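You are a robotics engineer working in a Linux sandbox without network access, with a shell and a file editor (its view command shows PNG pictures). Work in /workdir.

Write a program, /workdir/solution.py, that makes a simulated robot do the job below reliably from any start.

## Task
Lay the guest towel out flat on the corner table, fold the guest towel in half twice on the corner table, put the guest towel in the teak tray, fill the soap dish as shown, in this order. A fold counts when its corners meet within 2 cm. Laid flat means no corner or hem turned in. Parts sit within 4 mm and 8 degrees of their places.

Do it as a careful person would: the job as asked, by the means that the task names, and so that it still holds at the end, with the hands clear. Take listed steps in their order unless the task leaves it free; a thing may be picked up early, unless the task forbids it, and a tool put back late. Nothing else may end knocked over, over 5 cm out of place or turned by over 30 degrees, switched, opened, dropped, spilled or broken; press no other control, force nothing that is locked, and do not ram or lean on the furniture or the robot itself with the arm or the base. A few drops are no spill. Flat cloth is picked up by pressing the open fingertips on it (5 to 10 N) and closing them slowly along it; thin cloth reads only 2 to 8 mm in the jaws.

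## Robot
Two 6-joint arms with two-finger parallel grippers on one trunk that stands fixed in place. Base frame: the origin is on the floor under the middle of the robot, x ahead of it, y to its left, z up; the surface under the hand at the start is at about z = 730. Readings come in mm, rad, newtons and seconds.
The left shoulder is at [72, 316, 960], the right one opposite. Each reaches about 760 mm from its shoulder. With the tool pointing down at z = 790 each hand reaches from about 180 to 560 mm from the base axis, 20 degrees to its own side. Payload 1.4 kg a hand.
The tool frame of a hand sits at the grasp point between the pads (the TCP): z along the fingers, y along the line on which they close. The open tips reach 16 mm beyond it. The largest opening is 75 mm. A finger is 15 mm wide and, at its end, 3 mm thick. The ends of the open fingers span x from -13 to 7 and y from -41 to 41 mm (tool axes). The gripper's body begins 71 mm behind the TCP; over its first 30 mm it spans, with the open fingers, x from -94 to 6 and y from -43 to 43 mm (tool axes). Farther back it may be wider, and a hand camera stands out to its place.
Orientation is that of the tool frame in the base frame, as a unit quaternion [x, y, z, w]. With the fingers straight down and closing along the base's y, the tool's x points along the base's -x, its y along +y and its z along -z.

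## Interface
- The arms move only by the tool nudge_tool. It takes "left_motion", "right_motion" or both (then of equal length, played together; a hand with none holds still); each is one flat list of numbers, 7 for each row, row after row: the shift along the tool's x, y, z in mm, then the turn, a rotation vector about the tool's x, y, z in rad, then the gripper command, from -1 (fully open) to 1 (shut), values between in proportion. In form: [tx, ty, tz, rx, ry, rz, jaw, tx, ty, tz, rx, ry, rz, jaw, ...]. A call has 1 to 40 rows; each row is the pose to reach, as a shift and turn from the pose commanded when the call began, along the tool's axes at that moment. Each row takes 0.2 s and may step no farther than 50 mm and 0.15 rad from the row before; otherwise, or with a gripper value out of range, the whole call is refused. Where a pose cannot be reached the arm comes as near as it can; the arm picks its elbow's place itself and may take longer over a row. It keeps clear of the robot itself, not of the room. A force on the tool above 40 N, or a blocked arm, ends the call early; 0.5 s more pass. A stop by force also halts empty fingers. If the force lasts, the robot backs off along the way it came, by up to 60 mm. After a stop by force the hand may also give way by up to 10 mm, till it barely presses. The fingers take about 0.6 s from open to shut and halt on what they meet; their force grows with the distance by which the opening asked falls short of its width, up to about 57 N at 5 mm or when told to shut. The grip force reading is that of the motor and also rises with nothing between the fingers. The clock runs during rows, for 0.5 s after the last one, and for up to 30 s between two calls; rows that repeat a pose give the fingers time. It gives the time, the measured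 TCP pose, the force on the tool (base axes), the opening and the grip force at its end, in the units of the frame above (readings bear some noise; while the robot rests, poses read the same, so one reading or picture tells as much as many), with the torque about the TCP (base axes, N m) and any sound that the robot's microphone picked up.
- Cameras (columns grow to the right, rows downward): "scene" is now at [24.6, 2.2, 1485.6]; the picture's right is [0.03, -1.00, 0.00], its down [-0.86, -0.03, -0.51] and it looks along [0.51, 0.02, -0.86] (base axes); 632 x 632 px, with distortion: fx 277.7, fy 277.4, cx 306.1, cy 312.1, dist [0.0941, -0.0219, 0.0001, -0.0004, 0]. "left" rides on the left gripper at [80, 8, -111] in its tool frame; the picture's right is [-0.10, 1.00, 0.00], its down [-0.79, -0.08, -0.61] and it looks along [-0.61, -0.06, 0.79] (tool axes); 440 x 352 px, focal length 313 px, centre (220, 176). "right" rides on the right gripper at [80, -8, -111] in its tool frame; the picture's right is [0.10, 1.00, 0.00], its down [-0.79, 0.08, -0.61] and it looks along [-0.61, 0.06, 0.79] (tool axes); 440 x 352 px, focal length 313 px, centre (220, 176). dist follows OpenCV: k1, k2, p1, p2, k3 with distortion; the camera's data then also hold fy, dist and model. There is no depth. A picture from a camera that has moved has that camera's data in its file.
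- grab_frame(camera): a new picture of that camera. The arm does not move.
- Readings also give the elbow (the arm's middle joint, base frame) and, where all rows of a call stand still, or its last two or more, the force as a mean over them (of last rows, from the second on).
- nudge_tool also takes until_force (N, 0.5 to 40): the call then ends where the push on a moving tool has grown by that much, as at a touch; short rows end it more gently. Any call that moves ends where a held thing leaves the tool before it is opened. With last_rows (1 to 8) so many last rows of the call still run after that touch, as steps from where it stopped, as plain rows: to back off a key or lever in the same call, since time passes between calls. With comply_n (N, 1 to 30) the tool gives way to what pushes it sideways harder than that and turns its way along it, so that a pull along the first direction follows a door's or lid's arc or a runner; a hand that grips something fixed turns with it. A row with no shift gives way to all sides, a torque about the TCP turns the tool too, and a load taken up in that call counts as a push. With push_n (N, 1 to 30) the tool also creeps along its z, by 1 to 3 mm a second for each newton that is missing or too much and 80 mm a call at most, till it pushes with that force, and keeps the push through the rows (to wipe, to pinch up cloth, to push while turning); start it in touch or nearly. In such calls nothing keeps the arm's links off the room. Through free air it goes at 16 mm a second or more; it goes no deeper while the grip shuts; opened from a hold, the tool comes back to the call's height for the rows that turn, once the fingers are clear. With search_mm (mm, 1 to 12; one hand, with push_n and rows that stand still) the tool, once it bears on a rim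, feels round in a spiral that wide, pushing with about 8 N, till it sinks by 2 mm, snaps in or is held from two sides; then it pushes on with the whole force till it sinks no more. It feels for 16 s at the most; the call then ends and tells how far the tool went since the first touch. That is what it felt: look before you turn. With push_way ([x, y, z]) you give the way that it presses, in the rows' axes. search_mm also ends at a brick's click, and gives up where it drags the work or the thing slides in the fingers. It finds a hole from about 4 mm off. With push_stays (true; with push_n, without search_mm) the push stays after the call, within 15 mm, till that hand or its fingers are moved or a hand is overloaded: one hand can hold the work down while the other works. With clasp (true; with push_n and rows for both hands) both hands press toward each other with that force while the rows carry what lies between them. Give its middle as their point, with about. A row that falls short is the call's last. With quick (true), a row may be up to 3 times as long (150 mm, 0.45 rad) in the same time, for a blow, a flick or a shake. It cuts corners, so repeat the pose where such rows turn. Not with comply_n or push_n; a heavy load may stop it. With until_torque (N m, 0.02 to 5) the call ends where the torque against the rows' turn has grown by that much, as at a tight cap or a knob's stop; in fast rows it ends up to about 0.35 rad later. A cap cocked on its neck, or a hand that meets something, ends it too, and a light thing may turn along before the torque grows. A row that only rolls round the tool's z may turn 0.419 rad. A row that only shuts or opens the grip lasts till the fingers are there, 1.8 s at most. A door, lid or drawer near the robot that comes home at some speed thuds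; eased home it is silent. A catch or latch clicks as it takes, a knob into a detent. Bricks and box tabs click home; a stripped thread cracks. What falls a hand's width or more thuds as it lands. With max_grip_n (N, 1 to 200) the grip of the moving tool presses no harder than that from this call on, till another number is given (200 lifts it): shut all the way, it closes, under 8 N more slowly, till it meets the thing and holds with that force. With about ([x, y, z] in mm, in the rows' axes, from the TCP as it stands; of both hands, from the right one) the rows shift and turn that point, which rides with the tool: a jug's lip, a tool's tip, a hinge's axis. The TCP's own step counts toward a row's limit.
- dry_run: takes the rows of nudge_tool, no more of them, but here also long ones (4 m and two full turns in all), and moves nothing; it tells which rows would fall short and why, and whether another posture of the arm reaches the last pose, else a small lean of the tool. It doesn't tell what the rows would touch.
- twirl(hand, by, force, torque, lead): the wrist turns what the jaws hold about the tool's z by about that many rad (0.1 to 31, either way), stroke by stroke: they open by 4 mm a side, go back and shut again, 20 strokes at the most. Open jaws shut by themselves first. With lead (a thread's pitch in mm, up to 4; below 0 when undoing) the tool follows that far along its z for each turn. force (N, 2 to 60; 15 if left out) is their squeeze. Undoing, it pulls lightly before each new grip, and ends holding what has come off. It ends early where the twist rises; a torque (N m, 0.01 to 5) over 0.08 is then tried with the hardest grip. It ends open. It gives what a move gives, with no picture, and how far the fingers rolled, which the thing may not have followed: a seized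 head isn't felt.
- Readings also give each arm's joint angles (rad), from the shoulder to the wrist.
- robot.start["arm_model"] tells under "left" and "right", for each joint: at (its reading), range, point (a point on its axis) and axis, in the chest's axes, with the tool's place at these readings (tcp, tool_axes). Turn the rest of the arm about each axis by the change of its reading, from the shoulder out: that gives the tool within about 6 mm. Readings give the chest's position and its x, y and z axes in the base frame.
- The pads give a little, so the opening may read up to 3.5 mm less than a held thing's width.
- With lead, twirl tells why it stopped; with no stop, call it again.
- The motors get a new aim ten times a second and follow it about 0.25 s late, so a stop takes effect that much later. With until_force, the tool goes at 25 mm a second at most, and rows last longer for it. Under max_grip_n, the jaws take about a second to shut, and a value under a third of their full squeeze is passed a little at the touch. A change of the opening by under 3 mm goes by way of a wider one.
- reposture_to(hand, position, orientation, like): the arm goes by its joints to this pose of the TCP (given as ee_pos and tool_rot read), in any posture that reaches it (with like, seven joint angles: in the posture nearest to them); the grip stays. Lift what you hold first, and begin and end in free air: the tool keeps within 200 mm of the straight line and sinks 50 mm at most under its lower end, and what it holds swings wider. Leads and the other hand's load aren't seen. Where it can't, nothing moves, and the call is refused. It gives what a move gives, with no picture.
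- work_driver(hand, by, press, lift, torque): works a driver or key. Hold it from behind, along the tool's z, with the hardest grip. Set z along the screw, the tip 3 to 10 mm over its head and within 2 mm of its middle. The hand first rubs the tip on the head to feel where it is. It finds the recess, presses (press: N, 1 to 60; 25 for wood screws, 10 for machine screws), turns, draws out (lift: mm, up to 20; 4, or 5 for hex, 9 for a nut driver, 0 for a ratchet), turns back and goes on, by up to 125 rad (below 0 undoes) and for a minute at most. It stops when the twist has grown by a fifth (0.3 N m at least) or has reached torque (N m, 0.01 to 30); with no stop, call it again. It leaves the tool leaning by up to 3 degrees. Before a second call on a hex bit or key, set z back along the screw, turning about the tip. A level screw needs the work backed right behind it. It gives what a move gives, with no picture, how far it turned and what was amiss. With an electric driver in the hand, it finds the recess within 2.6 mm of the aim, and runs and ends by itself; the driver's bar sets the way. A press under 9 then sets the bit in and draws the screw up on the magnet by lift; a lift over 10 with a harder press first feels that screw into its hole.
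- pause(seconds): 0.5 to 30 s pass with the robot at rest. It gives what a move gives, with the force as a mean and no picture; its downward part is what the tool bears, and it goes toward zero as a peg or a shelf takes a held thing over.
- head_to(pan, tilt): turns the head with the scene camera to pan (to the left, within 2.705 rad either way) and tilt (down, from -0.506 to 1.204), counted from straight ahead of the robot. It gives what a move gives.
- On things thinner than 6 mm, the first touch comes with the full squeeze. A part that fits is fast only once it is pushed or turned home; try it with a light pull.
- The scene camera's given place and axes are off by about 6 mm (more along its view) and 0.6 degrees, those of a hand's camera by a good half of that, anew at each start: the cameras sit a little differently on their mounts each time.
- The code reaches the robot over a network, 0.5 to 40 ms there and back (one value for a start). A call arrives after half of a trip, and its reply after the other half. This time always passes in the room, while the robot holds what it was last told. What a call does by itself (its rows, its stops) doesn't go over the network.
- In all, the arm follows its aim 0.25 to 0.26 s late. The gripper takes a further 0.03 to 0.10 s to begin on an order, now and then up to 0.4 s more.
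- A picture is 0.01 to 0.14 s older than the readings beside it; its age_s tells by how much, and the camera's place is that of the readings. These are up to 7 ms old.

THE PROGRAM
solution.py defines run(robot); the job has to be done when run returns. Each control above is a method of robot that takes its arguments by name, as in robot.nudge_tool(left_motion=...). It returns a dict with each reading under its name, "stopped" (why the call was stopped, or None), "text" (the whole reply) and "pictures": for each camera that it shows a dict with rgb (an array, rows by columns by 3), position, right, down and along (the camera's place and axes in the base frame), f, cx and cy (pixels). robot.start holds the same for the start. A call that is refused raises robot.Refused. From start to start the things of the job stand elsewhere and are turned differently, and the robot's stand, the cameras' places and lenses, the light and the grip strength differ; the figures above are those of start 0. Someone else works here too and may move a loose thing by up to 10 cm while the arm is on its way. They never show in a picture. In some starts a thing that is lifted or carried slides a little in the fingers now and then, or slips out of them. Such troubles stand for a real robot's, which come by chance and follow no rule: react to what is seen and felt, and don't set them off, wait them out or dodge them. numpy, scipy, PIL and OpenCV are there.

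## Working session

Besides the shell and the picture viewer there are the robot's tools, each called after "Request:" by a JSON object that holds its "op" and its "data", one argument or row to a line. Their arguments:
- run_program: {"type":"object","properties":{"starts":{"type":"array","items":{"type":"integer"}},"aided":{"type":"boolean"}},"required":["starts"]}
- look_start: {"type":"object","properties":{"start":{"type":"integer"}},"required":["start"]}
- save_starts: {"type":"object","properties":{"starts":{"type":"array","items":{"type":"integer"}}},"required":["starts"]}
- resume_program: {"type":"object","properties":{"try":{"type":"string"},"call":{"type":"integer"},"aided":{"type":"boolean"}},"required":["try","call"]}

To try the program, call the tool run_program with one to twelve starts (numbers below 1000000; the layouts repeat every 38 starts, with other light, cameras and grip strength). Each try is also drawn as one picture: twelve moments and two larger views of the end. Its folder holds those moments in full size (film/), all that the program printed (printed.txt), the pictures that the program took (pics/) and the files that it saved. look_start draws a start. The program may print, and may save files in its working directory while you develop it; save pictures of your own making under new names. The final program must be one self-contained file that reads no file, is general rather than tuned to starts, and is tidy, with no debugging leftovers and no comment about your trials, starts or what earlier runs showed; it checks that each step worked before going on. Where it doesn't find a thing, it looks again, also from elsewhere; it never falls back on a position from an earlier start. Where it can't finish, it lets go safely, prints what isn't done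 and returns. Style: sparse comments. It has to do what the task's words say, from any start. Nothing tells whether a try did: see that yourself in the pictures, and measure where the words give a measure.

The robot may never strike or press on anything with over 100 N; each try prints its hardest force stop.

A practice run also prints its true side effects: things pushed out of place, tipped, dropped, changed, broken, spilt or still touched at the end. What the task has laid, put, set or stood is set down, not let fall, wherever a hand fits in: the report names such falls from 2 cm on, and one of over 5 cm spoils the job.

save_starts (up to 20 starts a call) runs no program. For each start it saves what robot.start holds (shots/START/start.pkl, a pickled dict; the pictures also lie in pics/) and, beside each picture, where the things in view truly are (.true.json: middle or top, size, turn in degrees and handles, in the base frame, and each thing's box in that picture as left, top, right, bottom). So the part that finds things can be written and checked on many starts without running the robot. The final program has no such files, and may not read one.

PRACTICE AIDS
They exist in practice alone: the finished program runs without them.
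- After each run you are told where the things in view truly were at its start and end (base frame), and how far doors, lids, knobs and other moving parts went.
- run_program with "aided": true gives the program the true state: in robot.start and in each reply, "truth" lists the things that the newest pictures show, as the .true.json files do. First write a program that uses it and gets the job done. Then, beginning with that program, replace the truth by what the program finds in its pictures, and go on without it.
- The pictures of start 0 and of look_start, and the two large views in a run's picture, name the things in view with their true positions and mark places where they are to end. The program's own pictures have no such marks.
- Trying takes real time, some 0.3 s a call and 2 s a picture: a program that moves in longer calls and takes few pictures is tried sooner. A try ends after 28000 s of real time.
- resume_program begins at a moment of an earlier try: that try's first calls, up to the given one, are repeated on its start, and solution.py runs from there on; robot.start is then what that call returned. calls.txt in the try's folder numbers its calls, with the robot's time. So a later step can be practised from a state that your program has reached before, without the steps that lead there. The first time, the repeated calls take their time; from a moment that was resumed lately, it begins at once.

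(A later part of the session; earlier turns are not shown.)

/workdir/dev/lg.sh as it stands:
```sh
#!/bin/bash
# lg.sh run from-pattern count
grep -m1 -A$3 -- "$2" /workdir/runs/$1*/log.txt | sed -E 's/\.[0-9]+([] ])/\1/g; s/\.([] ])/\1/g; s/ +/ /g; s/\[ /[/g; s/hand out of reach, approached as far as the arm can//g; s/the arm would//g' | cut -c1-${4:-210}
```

View /workdir/v/s.png

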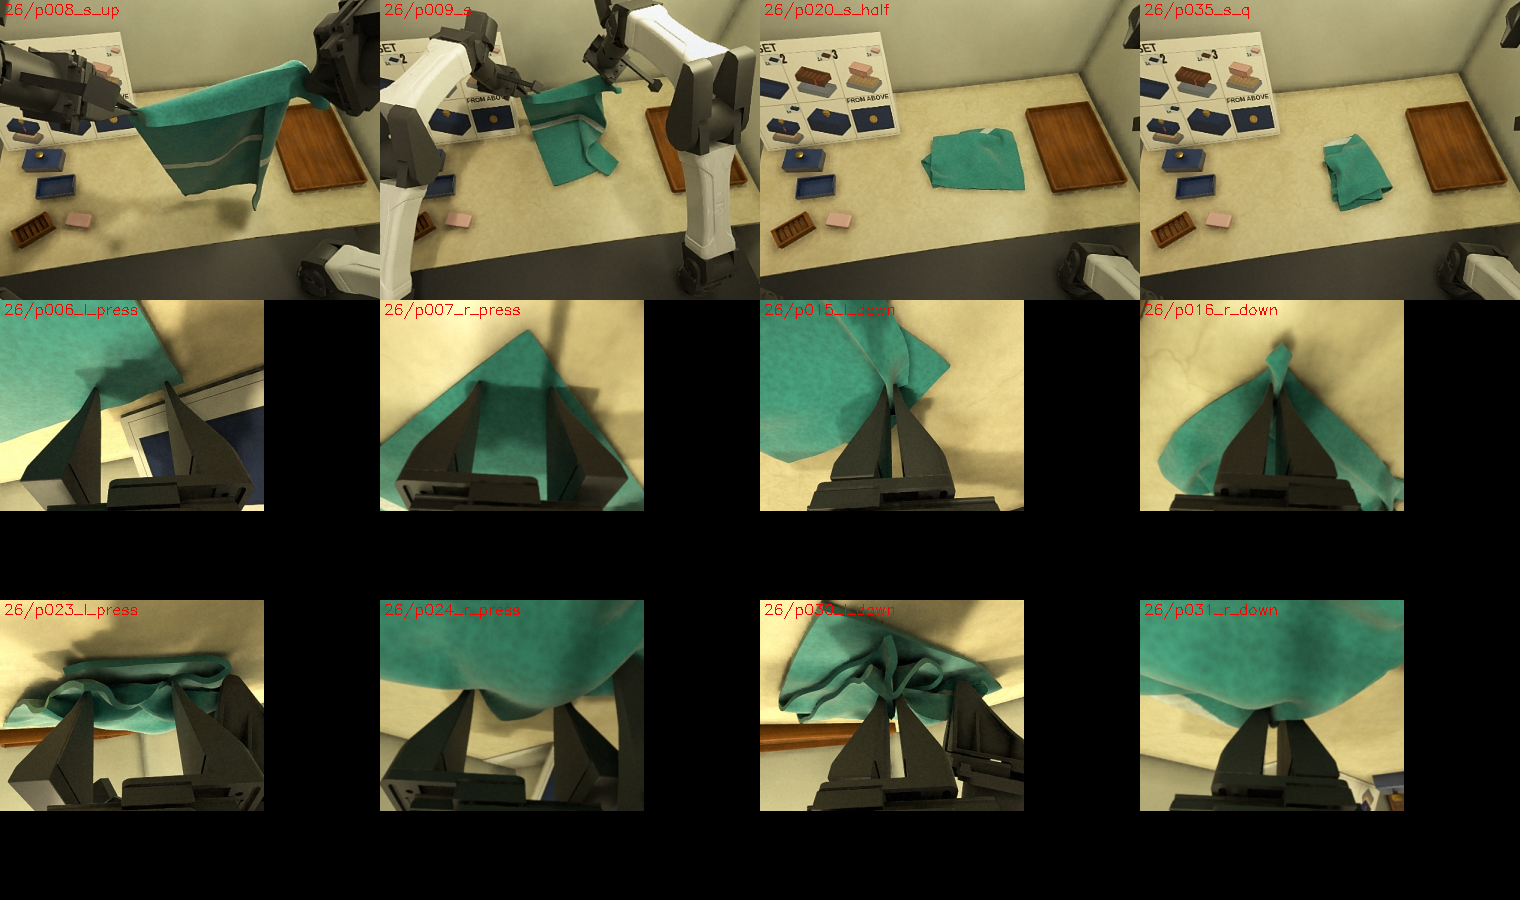

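```bash
cd /workdir; dev/lg.sh 051 'plan' 70 200 | grep -v 'pic p..._[lr]' | head -48
```

```text
# plan left {'left': array([301.4, -97]), 'right': array([551.3, -102])} 0.17
92 t171 l n37 [290 -76 777] [-181 11 -3] F [-1 0 1] g 56 r n37 [546 -272 801] [-1 14 -1] F [-1 -1 1] g 56.6
93 t172 l n2 [292 -90 778] [-181 11 -3] F [-1 2 0] g 56.4
# end left [301 -97 733 ] [-23 -16] 0 56%
95 t174 l n4 [267 -114 763] [-180 -6 -3] F [0 0 0] g 56.4
96 t175 l n1 [270 -115 762] [-180 -5 -3] F [0 0 0] g 56.4
97 t175 l n1 [269 -112 760] [-180 -6 -2] F [0 0 0] g 56.4
98 t177 l n4 [270 -116 757] [-180 -5 -3] F [1 -1 10] g 56.4
# miss x10 left [-2 56] 182 60%
100 t179 l n6 [270 -113 756] [-181 -5 -3] F [-1 3 12] g 56.4
# miss x10 left [0 56] 180 64%
102 t181 l n6 [270 -107 756] [-181 -5 -4] F [-1 1 10] g 56.4
# miss x10 left [1 47] 179 62%
104 t183 l n6 [271 -104 756] [-180 -5 -1] F [-2 3 11] g 56.1
106 t185 l n6 [275 -111 757] [-180 -4 -3] F [-2 0 7] g 5.8
107 t186 l n2 [268 -96 766] [-180 -6 1] F [1 -2 -1] g 5.5
108 t187 l n1 [269 -97 772] [-180 -7 3] F [-2 6 1] g 5.3
# gap 26.21
109 t190 r n15 [546 -108 779] [-1 16 -2] F [-2 -1 0] g 56.6
# end right [551 -102 733 ] [-20 -2] 3 37%
# gap 12.31
111 t193 r n8 [525 -106 761] [2 16 -2] F [2 1 -1] g 56.6
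# gap 11.54
112 t194 r n1 [524 -104 762] [2 16 -2] F [6 2 -1] g 56.6
# gap 11.54
113 t194 r n1 [525 -103 764] [2 17 -2] F [10 4 -3] g 56.6
# gap 11.93
114 t197 r n12 [530 -101 746] [2 18 -2] F [-2 0 5] g 56.4
# miss x10 right [-0 -19] 176 56%
# gap 13.75
116 t202 r n16 [531 -102 746] [2 18 -2] F [-3 -1 4] g 56.4
# miss x10 right [-0 -6] 177 58%
# gap 24.93
119 t211 r n11 [533 -101 747 ] [2 19 -1] F [0 -1 3] g 6.9
# gap 11.38
120 t213 r n10 [525 -104 767] [3 17 -2] F [2 2 -1] g 6.2
# gap 11.38
123 t222 l n35 [260 -93 996] [-180 10 -13] F [0 1 -1] g 5 r n35 [525 -109 992] [3 20 10] F [0 2 -2] g 6.2
124 pic p013_s_up [[274,-101,750],[288,-147,734],[575,-100,754],[564,-96,764]] 0 998.0
@ keep up1 call 124
125 t224 l n3 [260 -93 996] [-180 10 -13] F [0 0 -1] g 5 r n3 [525 -109 992] [3 21 10] F [0 0 0] g 6.2
# pair cost 2 [2 211] 56.25
# pair cost 1 [2 230 ] 0.0
# gap -2.03
126 t232 l n40 [264 87 830] [-180 0 33] F [0 1 0] g 3 r n40 [528 84 827] [3 27 16] F [9 7 0] g 6 !! None ['left : row 22 (row 22:  meet the other arm; short by 3 mm and 0 rad)']
127 pic p014_s_down230 [[270,-62,733],[283,-120,737],[577,-86,733],[565,-54,733]] 0 836.0
# gap 14.71
128 t238 l n23 [261 -32 975] [-180 7 1] F [1 1 -1] g 3 r n23 [527 -46 970] [2 21 16] F [-6 -2 -3] g 6.2
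```

```bash
cd /workdir; ls; wc -l src/*; cat dev/build.sh; cat dev/tail.py
```

```text
__pycache__
dev
pics
runs
shots
solution.py
src
start0
v
  152 src/a_geom.py
  195 src/b_vision.py
  263 src/c_motion.py
  107 src/d_clothvision.py
  117 src/d_partvision.py
  127 src/e_bench.py
  225 src/g_towel.py
  155 src/h_fold.py
 1341 total
#!/bin/bash
# build.sh [experiment.py|-] [kept.pkl ...]
cd /workdir
x=$1; shift
{ cat src/[a-z]_*.py; [ -n "$x" ] && [ "$x" != - ] && cat dev/$x; [ -n "$1" ] && python3 -c "import sys;print('KEPT=%r'%[open(p,'rb').read() for p in sys.argv[1:]])" "$@"; cat dev/tail.py; } > solution.py
python3 -m py_compile solution.py && echo built


# ================================================================ development only
import pickle as _pk, time as _tm, traceback as _tb
np.set_printoptions(precision=1, suppress=True, linewidth=200)
_G = {'truth': {}, 'n': 0, 'calls': 0, 't': 0}
def _w(*a):
    with open('log.txt', 'a') as f: print(*[round(float(x), 2) if isinstance(x, (float, np.floating)) else x for x in a], file=f)
def note(*a): _w('#', *a)
def tw():
    t = _G['truth'].get('guest towel')
    return t and np.array(t['own_corners'])
def peek(name, cams=('scene',)):
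    if not _G['aided']: return
    for c in cams: _G['robot'].grab_frame(camera=c, _name=name)
def keep(name, **state):
    for v in state.values(): pass
    _w('@ keep', name, 'call', _G['calls'])
    _pk.dump((_G['calls'], _freeze(state)), open('keep_%s.pkl' % name, 'wb'))
def _freeze(o):
    if isinstance(o, _Proxy): return ('__robot',)
    if isinstance(o, View): return None
    if isinstance(o, dict): return {k: _freeze(v) for k, v in o.items()}
    if isinstance(o, (list, tuple)): return type(o)(_freeze(v) for v in o)
    if hasattr(o, '__dict__') and type(o).__name__ in globals(): return ('__obj', type(o).__name__, id(o), _freeze(o.__dict__))
    return o
def _thaw(o, seen):
    if isinstance(o, tuple) and len(o) and isinstance(o[0], str) and o[0] == '__robot': return _G['robot']
    if isinstance(o, tuple) and len(o) and isinstance(o[0], str) and o[0] == '__obj':
        if o[2] not in seen:
            seen[o[2]] = object.__new__(globals()[o[1]]); seen[o[2]].__dict__.update(_thaw(o[3], seen))
        return seen[o[2]]
    if isinstance(o, dict): return {k: _thaw(v, seen) for k, v in o.items()}
    if isinstance(o, (list, tuple)): return type(o)(_thaw(v, seen) for v in o)
    return o
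def restore():
    S = [(n, _thaw(s, {})) for n, s in map(_pk.loads, KEPT)]
    _G['calls'], s = min(S, key=lambda o: abs([v for v in o[1].values() if hasattr(v, 'arms')][0].arms.reading['time_s'] - _G['robot'].start['time_s'])); return s
class _Proxy:
    def __init__(s, r): s._r = r; s.start = r.start; s.Refused = r.Refused; s._see(r.start)
    def _see(s, r): _G['truth'].update({t['name']: t for t in r.get('truth') or []})
    def __getattr__(s, name):
        def call(_name='', **kw):
            t0 = _tm.time(); r = getattr(s._r, name)(**kw); s._see(r); _G['calls'] += 1
            if name == 'grab_frame':
                _G['n'] += 1; c = kw['camera']; fn = 'p%03d_%s%s' % (_G['n'], c[0], _name and '_' + _name)
                p = dict(r['pictures'][c]); p['rgb'] = cv2.imencode('.png', p['rgb'])[1]
                _pk.dump((p, r.get('truth'), _G.get('last')), open(fn + '.pkl', 'wb'))
                t = [t for t in r.get('truth') or [] if t['name'] == 'guest towel']
                _w('%d pic' % _G['calls'], fn, *([str(np.array(t[0]['own_corners']).astype(int).tolist()).replace(' ', ''), t[0]['lies_open'], t[0]['top_z']] if t and c == 'scene' else []))
            else:
                _G['last'] = {k: v for k, v in r.items() if k not in ('pictures', 'text', 'truth')}; _G['t'] = r['time_s']
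                o = ['%d t%.0f' % (_G['calls'], r['time_s']), '' if name == 'nudge_tool' else name]
                for h in SIDES:
                    if h + '_motion' in kw or kw.get('hand') == h:
                        p = pose_of(h, r[h + '_ee_pos'], Rotation.from_quat(r[h + '_tool_rot']).as_matrix())
                        o += [h[0], 'n%d' % (len(kw.get(h + '_motion', [])) // 7), p[:3], np.degrees(p[3:]).round().astype(int), 'F', np.round(r[h + '_ft_force']).astype(int), 'g', r[h + '_finger_gap']]
                odd = [l for l in r['text'].split('\n') if not l.startswith(('time_s', 'left_', 'right_', 'chest', 'head', 'left joints allow', 'right joints allow', 'hardest', 'stops so'))]
                _w(*o, *(['!!', r['stopped'], odd] if odd or r['stopped'] else []))
            return r
        return call
_main = globals().get('experiment') or run
def run(robot):
    _G['aided'] = 'truth' in robot.start; _G['robot'] = _Proxy(robot); t0 = _tm.time()
    try: _main(_G['robot'])
    except Exception:
        _w(_tb.format_exc()); print(_tb.format_exc().split("\n")[-2][-90:])
    print('calls', _G['calls'], 'sim', _G['t'], 'real', int(_tm.time() - t0))
def pairs(t=''):
    K = tw()
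    if K is not None: note('PAIRS', t, '3-0', K[3]-K[0], '2-1', K[2]-K[1], '1-0', K[1]-K[0], 'max', int(norm(K[:,None]-K).max()))
def pp(t):
    if not _G['aided']: return
    peek(t); K=tw(); f=lambda i,j:str((K[i]-K[j]).astype(int).tolist()).replace(' ',''); d=lambda i,j:int(norm((K[i]-K[j])[:2]))
    if d(1,0)<150: print(t,f(1,0),f(2,3),*([f(3,0),f(2,1),'=',max(d(1,0),d(2,3),d(3,0),d(2,1))] if norm(K[3]-K[0])<120 else []))
```

```bash
cd /workdir; cat src/a_geom.py src/c_motion.py
```

```text
"""Lays out a guest towel, folds it twice, puts it in the tray and fills the soap dish.

Lengths are in mm, angles in rad. A pose is (x, y, z, heading, lean_x, lean_y): the hand
camera looks along the heading, and the lean is the way the fingers point off the vertical.
"""
import cv2
import numpy as np
from scipy import ndimage
from scipy.optimize import least_squares
from scipy.spatial.transform import Rotation

TABLE_Z = 730.0
TABLE_SIZE = (590.0, 1130.0)
TOWEL_LENGTH, TOWEL_WIDTH = 500.0, 300.0
SIZES = {"tray": (320.0, 220.0, 28.0), "dish": (107.0, 67.0, 17.0), "lid": (107.0, 67.0, 29.0),
         "drainer": (96.0, 56.0, 22.0), "bar": (68.0, 40.0, 21.0)}
COLOURS = {"tray": "wood", "dish": "blue", "lid": "blue", "drainer": "wood", "bar": "pink"}
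KNOB_HEIGHT = 45.0
CARD_WIDTH, CARD_HEIGHT, CARD_SLOPE = 420.0, 265.0, 0.362

SIDES = ("left", "right")
BASES = {"left": np.array([60.0, 300.0]), "right": np.array([60.0, -300.0])}
PLATE_FRONT, PLATE_SIDE, PLATE_Z = 168.0, 440.0, 866.0
TIP = 16.0
OPEN, SHUT = 75.0, 0.0
UP = np.array([0.0, 0.0, 1.0])
DOWN = np.diag([-1.0, 1.0, -1.0])


class Trouble(Exception):
    """A step did not work out."""


# ---------------------------------------------------------------- geometry

def norm(v):
    return np.linalg.norm(v, axis=-1)


def unit(v):
    return v / np.maximum(norm(v), 1e-9)[..., None]


def way(angle):
    return np.stack([np.cos(angle), np.sin(angle)], -1)


def angle_of(v):
    return np.arctan2(v[..., 1], v[..., 0])


def across(v):
    return np.stack([-v[..., 1], v[..., 0]], -1)


def wrap(angle, period=2 * np.pi):
    return (angle + period / 2) % period - period / 2


def at_height(xy, z):
    xy = np.asarray(xy, float)
    return np.concatenate([xy, np.broadcast_to(z, xy.shape[:-1])[..., None]], -1)


def rot(vector):
    return Rotation.from_rotvec(vector).as_matrix()


def rot_z(angle):
    return rot(np.multiply.outer(angle, UP))


def rot_vector(matrix):
    return Rotation.from_matrix(matrix).as_rotvec()


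def product(*axes):
    return np.stack(np.meshgrid(*axes, indexing="ij"), -1).reshape(-1, len(axes))


def climb(score, start, steps, halvings=3):
    """Maximises score by moving one coordinate at a time."""
    best, top = np.array(start, float), score(np.array(start, float))
    for scale in 0.5 ** np.arange(halvings + 1):
        for _ in range(12):
            trials = best + scale * np.vstack([np.diag(steps), -np.diag(steps)])
            values = [score(trial) for trial in trials]
            if max(values) <= top:
                break
            best, top = trials[np.argmax(values)], max(values)
    return best, top


class Rect:
    """A rectangle on the table; size[0] runs along yaw."""

    def __init__(self, centre, yaw, size):
        self.centre, self.yaw = np.array(centre[:2], float), float(yaw)
        self.size = np.array(size[:2], float)
        self.axes = np.array([way(self.yaw), across(way(self.yaw))])

    def world(self, local):
        return self.centre + np.asarray(local, float) @ self.axes

    def local(self, xy):
        return (np.asarray(xy, float) - self.centre) @ self.axes.T

    def corners(self):
        return self.world(np.array([[1, 1], [1, -1], [-1, -1], [-1, 1]]) * self.size / 2)

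    def outline(self, count=8):
        corners = self.corners()
        return np.linspace(corners, np.roll(corners, -1, 0), count, endpoint=False, axis=1).reshape(-1, 2)

    def moved(self, ahead, aside=0):
        return Rect(self.world((ahead, aside)), self.yaw, self.size)

    def grown(self, margin):
        return Rect(self.centre, self.yaw, self.size + 2 * np.asarray(margin))

    def distance(self, xy):
        return box_distance(self.local(xy), self.size / 2)

    def gap(self, other):
        return min(self.distance(other.outline()).min(), other.distance(self.outline()).min())


def box_distance(local, half):
    excess = np.abs(local) - half
    return norm(np.maximum(excess, 0)) + np.minimum(excess.max(-1), 0)


class Grid:
    """Cells over a Rect: columns along its first axis, rows along its second."""

    def __init__(self, rect, step):
        self.rect, self.step = rect, step
        columns, rows = (rect.size / step).astype(int)
        self.shape = rows, columns
        self.points = self.xy(np.dstack(np.meshgrid(np.arange(columns), np.arange(rows))))

    def xy(self, cells):
        return self.rect.world(np.asarray(cells) * self.step - self.rect.size / 2)

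    def cells(self, xy):
        return (self.rect.local(xy) + self.rect.size / 2) / self.step

    def peak(self, image):
        _, value, _, cell = cv2.minMaxLoc(image)
        return value, self.xy(cell)


# ---------------------------------------------------------------- arms

# Balls round an arm, as (link, x, y, z, radius); the links are hand, wrist and forearm.
FINGER_BALLS = [(0, -3, y, 0, 14) for y in (-28, 28)] + [(0, -12, y, -45, 25) for y in (-42, 42)]
LOOSE_BALLS = np.array(FINGER_BALLS + [
    (0, -15, -42, -88, 28), (0, -15, 42, -88, 28), (0, -72, -18, -90, 28), (0, -72, 18, -90, 28), (0, -44, 0, -125, 32),
    (0, -44, 0, -166, 34), (0, 82, 0, -113, 22), (1, 66, 0, -8, 42), (1, 0, 0, -74, 52), (2, 0, 0, -84, 42)])
TIGHT_BALLS = np.array([
    (0, 95, 0, -128, 8), (0, 80, 0, -110, 18), (0, 14, 50, -68, 8), (0, 14, -50, -68, 8), (0, -65, -31, -135, 8), (0, -66, 32, -124, 5),
    (0, -107, 35, -81, 5), (0, -100, -35, -87, 3), (0, -5, -22, 0, 20), (0, -5, 22, 0, 20), (1, 54, 0, 0, 29),
    (1, 0, 0, 4, 31), (1, 85, -16, 17, 10), (1, 66, 0, -26, 31), (1, 81, 15, 6, 17), (1, 84, -21, -5, 11),
    (1, 3, 0, -63, 48), (2, 11, 0, -61, 35), (2, 0, 0, -100, 42), *[(2, 0, 0, z, 48) for z in (-135, -170, -205, -240)]])
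UPPER_ARM, FOREARM, WRIST = 264.0, 252.24, 74.0
LEANS = np.array(sorted(product(*[np.arange(-1.2, 1.21, 0.05)] * 2), key=norm))


def frame(pose):
    pose = np.asarray(pose, float)
    return rot(at_height(-across(pose[..., 4:6]), 0.0)) @ rot_z(pose[..., 3]) @ DOWN


def bearing(side, point):
    return angle_of(np.asarray(point, float)[..., :2] - BASES[side])


def make_pose(xy, z, heading, lean=(0, 0)):
    return np.array([xy[0], xy[1], z, heading, lean[0], lean[1]], float)


def shifted(pose, xy=(0, 0), z=0):
    return pose[:6] + make_pose(xy, z, 0)


def pose_of(side, position, axes):
    lean = unit(axes[:2, 2]) * np.arccos(np.clip(-axes[2, 2], -1, 1))
    level = frame(make_pose((0, 0), 0, 0, lean)).T @ axes
    out = bearing(side, position)
    return make_pose(position, position[2], out + wrap(-angle_of(level[:, 0]) - out), lean)


def arm_chain(side, poses, balls):
    """For each pose the slack to the joint limits (in about mm), and the centres of the balls."""
    axes = frame(poses)
    fingers = axes[:, :, 2]
    palm = poses[:, :3] - 166.3 * fingers - 44 * axes[:, :, 0]
    out = at_height(way(bearing(side, palm)), 0.0)
    aside = np.cross(UP, out)
    swing = np.arcsin(np.clip((fingers * aside).sum(1), -1, 1))[:, None]
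    pitch = np.arctan2(-fingers[:, 2], (fingers * out).sum(1))[:, None]
    link = np.cos(pitch) * out - np.sin(pitch) * UP
    level = np.cos(swing) * aside - np.sin(swing) * link
    roll = np.arccos(np.clip((axes[:, :, 1] * level).sum(1), -1, 1))
    shoulder, wrist = at_height(BASES[side], 960.0) + 20 * out, palm - WRIST * link
    span = norm(wrist - shoulder)
    bend = np.arccos(np.clip((span ** 2 - UPPER_ARM ** 2 - FOREARM ** 2) / (2 * UPPER_ARM * FOREARM), -1, 1))
    tip = np.arctan2(((wrist - shoulder) * out).sum(1), (wrist - shoulder)[:, 2])
    tip -= np.arctan2(FOREARM * np.sin(bend), UPPER_ARM + FOREARM * np.cos(bend))
    flex = pitch[:, 0] - tip - bend + 1.3306
    joints = np.min([2.74 - bend, 1.49 - np.abs(flex), 1.3 - np.abs(swing[:, 0]), 2.01 - roll, tip + 1.0], 0)
    elbow = shoulder + UPPER_ARM * (np.sin(tip)[:, None] * out + np.cos(tip)[:, None] * UP)
    links = [axes] + [np.stack([np.cross(along, aside), aside, along], 2) for along in (link, unit(wrist - elbow))]
    origins, links = np.stack([poses[:, :3], palm, wrist], 1)[:, balls[:, 0]], np.stack(links, 1)[:, balls[:, 0]]
    return np.minimum(509 - span, 100 * joints), origins + (links * balls[:, None, 1:4]).sum(-1)


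def arm_gaps(left, right):
    """The gaps between the arms, given by the centres of their balls."""
    radii = np.float32(TIGHT_BALLS[:, 4])
    squares = sum((left[..., :, None, axis] - right[..., None, :, axis]) ** 2 for axis in range(3))
    return (np.sqrt(squares) - (radii[:, None] + radii)).min((-1, -2))


class Arms:
    """Moves the hands through poses in the base frame, clear of the known obstacles."""

    def __init__(self, robot):
        self.robot, self.reading = robot, robot.start
        self.obstacles = [(Rect((PLATE_FRONT - 130, 0), 0, (260, 2 * PLATE_SIDE)), 0, PLATE_Z)]
        self.swing = {"left": 0.6, "right": 0.0}
        self.tilt = {side: np.zeros(2) for side in SIDES}
        self.aim = {side: np.append(self.pose(side), OPEN) for side in SIDES}
        self.adrift = set(SIDES)

    def pose(self, side):
        axes = Rotation.from_quat(self.reading[side + "_tool_rot"]).as_matrix()
        pose = pose_of(side, self.reading[side + "_ee_pos"], axes)
        return 2 * pose - self.as_read(side, pose)

    def as_read(self, side, poses):
        """The poses less the tilt (outward, sideways) that the hand has beyond its readings."""
        poses = np.array(poses, float)
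        out = way(bearing(side, poses))
        poses[..., 4:6] -= out * self.tilt[side][0] + across(out) * self.tilt[side][1]
        return poses

    def add_tilt(self, side, tilt):
        told = self.as_read(side, self.aim[side])
        self.tilt[side] += tilt
        self.aim[side] += told - self.as_read(side, self.aim[side])

    def gap(self, side):
        return self.reading[side + "_finger_gap"]

    def give(self, side):
        """How far the hand yields upward for each newton."""
        return (norm(self.aim[side][:2] - BASES[side]) / 350) ** 2

    def deeper(self, side, depth):
        """The aim, shifted so that the yielding arm presses straight down."""
        return shifted(self.aim[side], -0.45 * depth * way(bearing(side, self.aim[side])), -depth)

    def slack(self, side, poses):
        """How far each pose stays from joint limits and obstacles; negative if it will not do."""
        slack, centres = arm_chain(side, np.atleast_2d(self.as_read(side, poses)), LOOSE_BALLS)
        radii = LOOSE_BALLS[:, 4]
        above = (centres[..., 2] - radii)[:, len(FINGER_BALLS):].min(1) - TABLE_Z
        slack = np.minimum(slack, above - 12)
        for rect, low, high in self.obstacles:
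            local = at_height(rect.local(centres[..., :2]), centres[..., 2] - (low + high) / 2)
            gaps = box_distance(local, np.append(rect.size, high - low) / 2) - radii
            slack = np.minimum(slack, gaps.min(1) - 8)
        return slack

    def balls(self, side, poses):
        return np.float32(arm_chain(side, np.atleast_2d(self.as_read(side, poses)), TIGHT_BALLS)[1])

    def eased(self, side, pose):
        """The pose with as little extra lean as makes it possible."""
        for leans in (LEANS[:1], LEANS[:150], LEANS):
            trials = np.tile(pose, (len(leans), 1))
            trials[:, 4:6] += leans
            slack = np.minimum(self.slack(side, trials), 0)
            if slack.max() == 0:
                break
        return trials[slack.argmax()]

    def stance(self, side, point, headings, costs=0, cant=0.1):
        """The best pose at a point for one of the headings, with the fingertips nearly level, and its cost."""
        headings = np.atleast_1d(headings)
        out = bearing(side, point)
        index, ahead, aside = product(range(len(headings)), np.arange(-0.6, 0.66, 0.04), np.linspace(-cant, cant, 9)).T
        index = index.astype(int)
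        heading = out + wrap(headings[index] - out)
        lean = way(heading) * ahead[:, None] + across(way(heading)) * aside[:, None]
        poses = np.column_stack([np.tile(point, (len(index), 1)), heading, lean])
        cost = np.broadcast_to(costs, headings.shape)[index] + np.abs(ahead) + 0.4 * np.abs(aside) / max(cant, 0.1)
        cost += 0.03 * np.abs(heading - out) + np.where(self.slack(side, poses) < 3, np.inf, 0)
        return poses[cost.argmin()], cost.min()

    def pairings(self, tips, headings, leans, last=None):
        """Candidate poses with the fingertips at given points, and the cost of each left one with each right one.

        The leans are given along and across the heading; the candidates end in the number of their heading.
        """
        options = []
        for side in SIDES:
            out, choices = bearing(side, tips[side]), np.atleast_1d(headings[side])
            number, pick = product(range(len(choices)), range(len(leans))).T
            heading = out + wrap(choices[number] - out)
            lean = way(heading) * leans[pick, :1] + across(way(heading)) * leans[pick, 1:]
            poses = np.column_stack([np.tile(tips[side], (len(lean), 1)), heading, lean, number])
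            poses[:, :3] -= TIP * frame(poses)[:, :, 2]
            slack = np.min([self.slack(side, poses[:, :6] + make_pose((0, 0), rise, 0)) for rise in (-14, 18)], 0)
            cost = norm(lean) ** 2 + 0.2 * np.maximum(3 - slack, 0) + (norm(lean - last[side][4:6]) ** 2 if last else 0)
            best = np.argsort(cost)[:100]
            options.append((poses[best], cost[best], self.balls(side, poses[best])))
        (lefts, left_cost, left_balls), (rights, right_cost, right_balls) = options
        gaps = arm_gaps(left_balls[:, None], right_balls)
        return lefts, rights, left_cost[:, None] + right_cost + 0.1 * np.maximum(30 - gaps, 0) + 0.008 * np.maximum(60 - gaps, 0)

    def pair(self, tips, headings, level, last=None):
        """The best poses of both hands; level hands have their two fingertips at one height."""
        steps = np.arange(-1.2, 1.21, 0.05)
        leans = product(steps, [0]) if level else product(steps[::2], steps[::2])
        lefts, rights, cost = self.pairings(tips, headings, leans, last)
        left, right = np.unravel_index(cost.argmin(), cost.shape)
        if cost.min() > 4: note('pair cost', cost.min())  #D
        return {"left": lefts[left, :6], "right": rights[right, :6]}

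    def move(self, ways, speed=40, rest=0, **options):
        """Takes each hand through its poses, in step; a seventh number in a pose is the jaws' opening."""
        paths = {side: [self.aim[side]] for side in ways}
        for goals in zip(*[np.atleast_2d(poses) if isinstance(poses, np.ndarray) else poses for poses in ways.values()]):
            legs = [(paths[side][-1], self.eased(side, np.append(goal, paths[side][-1][6])[:7]))
                    for side, goal in zip(ways, goals)]
            count = max(self._rows_for(start, end, speed) for start, end in legs)
            for side, (start, end) in zip(ways, legs):
                paths[side] += [self.eased(side, pose) for pose in np.linspace(start, end, count + 1)[1:]]
        gaps = arm_gaps(*[self.balls(side, paths.get(side, self.aim[side])) for side in SIDES])
        if gaps.min() < 30: note('gap', gaps.min())  #D
        paths = np.stack([paths[side] for side in ways], 1)
        rows = []
        for start, end, gap in zip(paths, paths[1:], np.minimum(gaps[:-1], gaps[1:])):
            # Each arm lags its aim, so hands that are close together have to go slowly.
            stride = np.clip(0.4 * (gap - 8), 4, 49)
            count = max(self._rows_for(*leg, stride, 0.148) for leg in zip(start, end))
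            rows += list(np.linspace(start, end, count + 1)[1:])
        rows += rows[-1:] * rest
        return all(self._send(list(ways), np.array(rows[k:k + 40]), options) for k in range(0, len(rows), 40))

    @staticmethod
    def _rows_for(start, end, speed, turn=0.12):
        step = end - start
        return int(np.ceil(max(norm(step[:3]) / speed, abs(step[6]) / speed, 1,
                               8 * norm(rot_vector(frame(start + step / 8) @ frame(start).T)) / turn,
                               8 * norm(rot_vector(frame(end - step / 8) @ frame(end).T)) / turn)))

    def _send(self, sides, rows, options):
        motions = {}
        for side, path in zip(sides, rows.transpose(1, 0, 2)):
            axes, path = frame(self.as_read(side, self.aim[side])), self.as_read(side, path)
            steps = [(path[:, :3] - self.aim[side][:3]) @ axes, rot_vector(axes.T @ frame(path)),
                     np.clip(1 - 2 * path[:, 6:] / OPEN, -1, 1)]
            motions[side + "_motion"] = np.hstack(steps).ravel().tolist()
        self.reading = self.robot.nudge_tool(**motions, **options)
        done = not self.reading["stopped"] and "short" not in self.reading["text"]
        for side, goal in zip(sides, rows[-1]):
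            self.aim[side] = goal if done else np.append(self.pose(side), goal[6])
        if not done:
            self.adrift.update(sides)
        return done

    def grip(self, sides, opening, speed=25, **options):
        return self.move({side: np.append(self.aim[side][:6], opening) for side in sides}, speed, **options)

    def travel(self, goals, speed=45, safe=TABLE_Z + 100):
        """Lifts the hands, swings them round their bases and lowers them to their goals."""
        ways = {}
        for side, goal in goals.items():
            ends = np.array([self.aim[side], np.append(goal, self.aim[side][6])[:7]])
            ends[:, 2] = np.maximum(ends[:, 2], safe)
            poses = np.linspace(*ends, 4)
            radii, angles = np.linspace(*norm(ends[:, :2] - BASES[side]), 4), np.linspace(*bearing(side, ends), 4)
            poses[:, :2] = BASES[side] + radii[:, None] * way(angles)
            ways[side] = list(poses) + [goal]
        return self.move(ways, speed)

    def settle(self, goals, tolerance=1.0, rounds=3):
        """Corrects the aim until the hands are read at their goals."""
        for _ in range(rounds):
            misses = {side: goal[:6] - self.pose(side) for side, goal in goals.items()}
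            if max(max(norm(miss[:3]), 60 * norm(miss[3:])) for miss in misses.values()) < tolerance:
                break
            limit = np.repeat([15, 0.08], 3)
            self.move({side: self.aim[side][:6] + np.clip(miss, -limit, limit) for side, miss in misses.items()})

    def park(self, sides=SIDES):
        """Takes the hands out of the scene camera's view of the table."""
        goals = {}
        for side in sides:
            out = self.swing[side]
            goal = make_pose(BASES[side] + 330 * way(out), 1210, out, 1.5 * way(out))
            if norm(goal - self.aim[side][:6]) > 1:
                goals[side] = goal
        if goals:
            self.travel(goals)
        for side in self.adrift & set(goals):
            turn = Rotation.from_matrix(frame(self.as_read(side, goals[side]))).as_quat()
            self.reading = self.robot.reposture_to(hand=side, position=goals[side][:3].tolist(), orientation=turn.tolist())
            self.aim[side] = np.append(goals[side], self.aim[side][6])
            self.adrift.remove(side)
```

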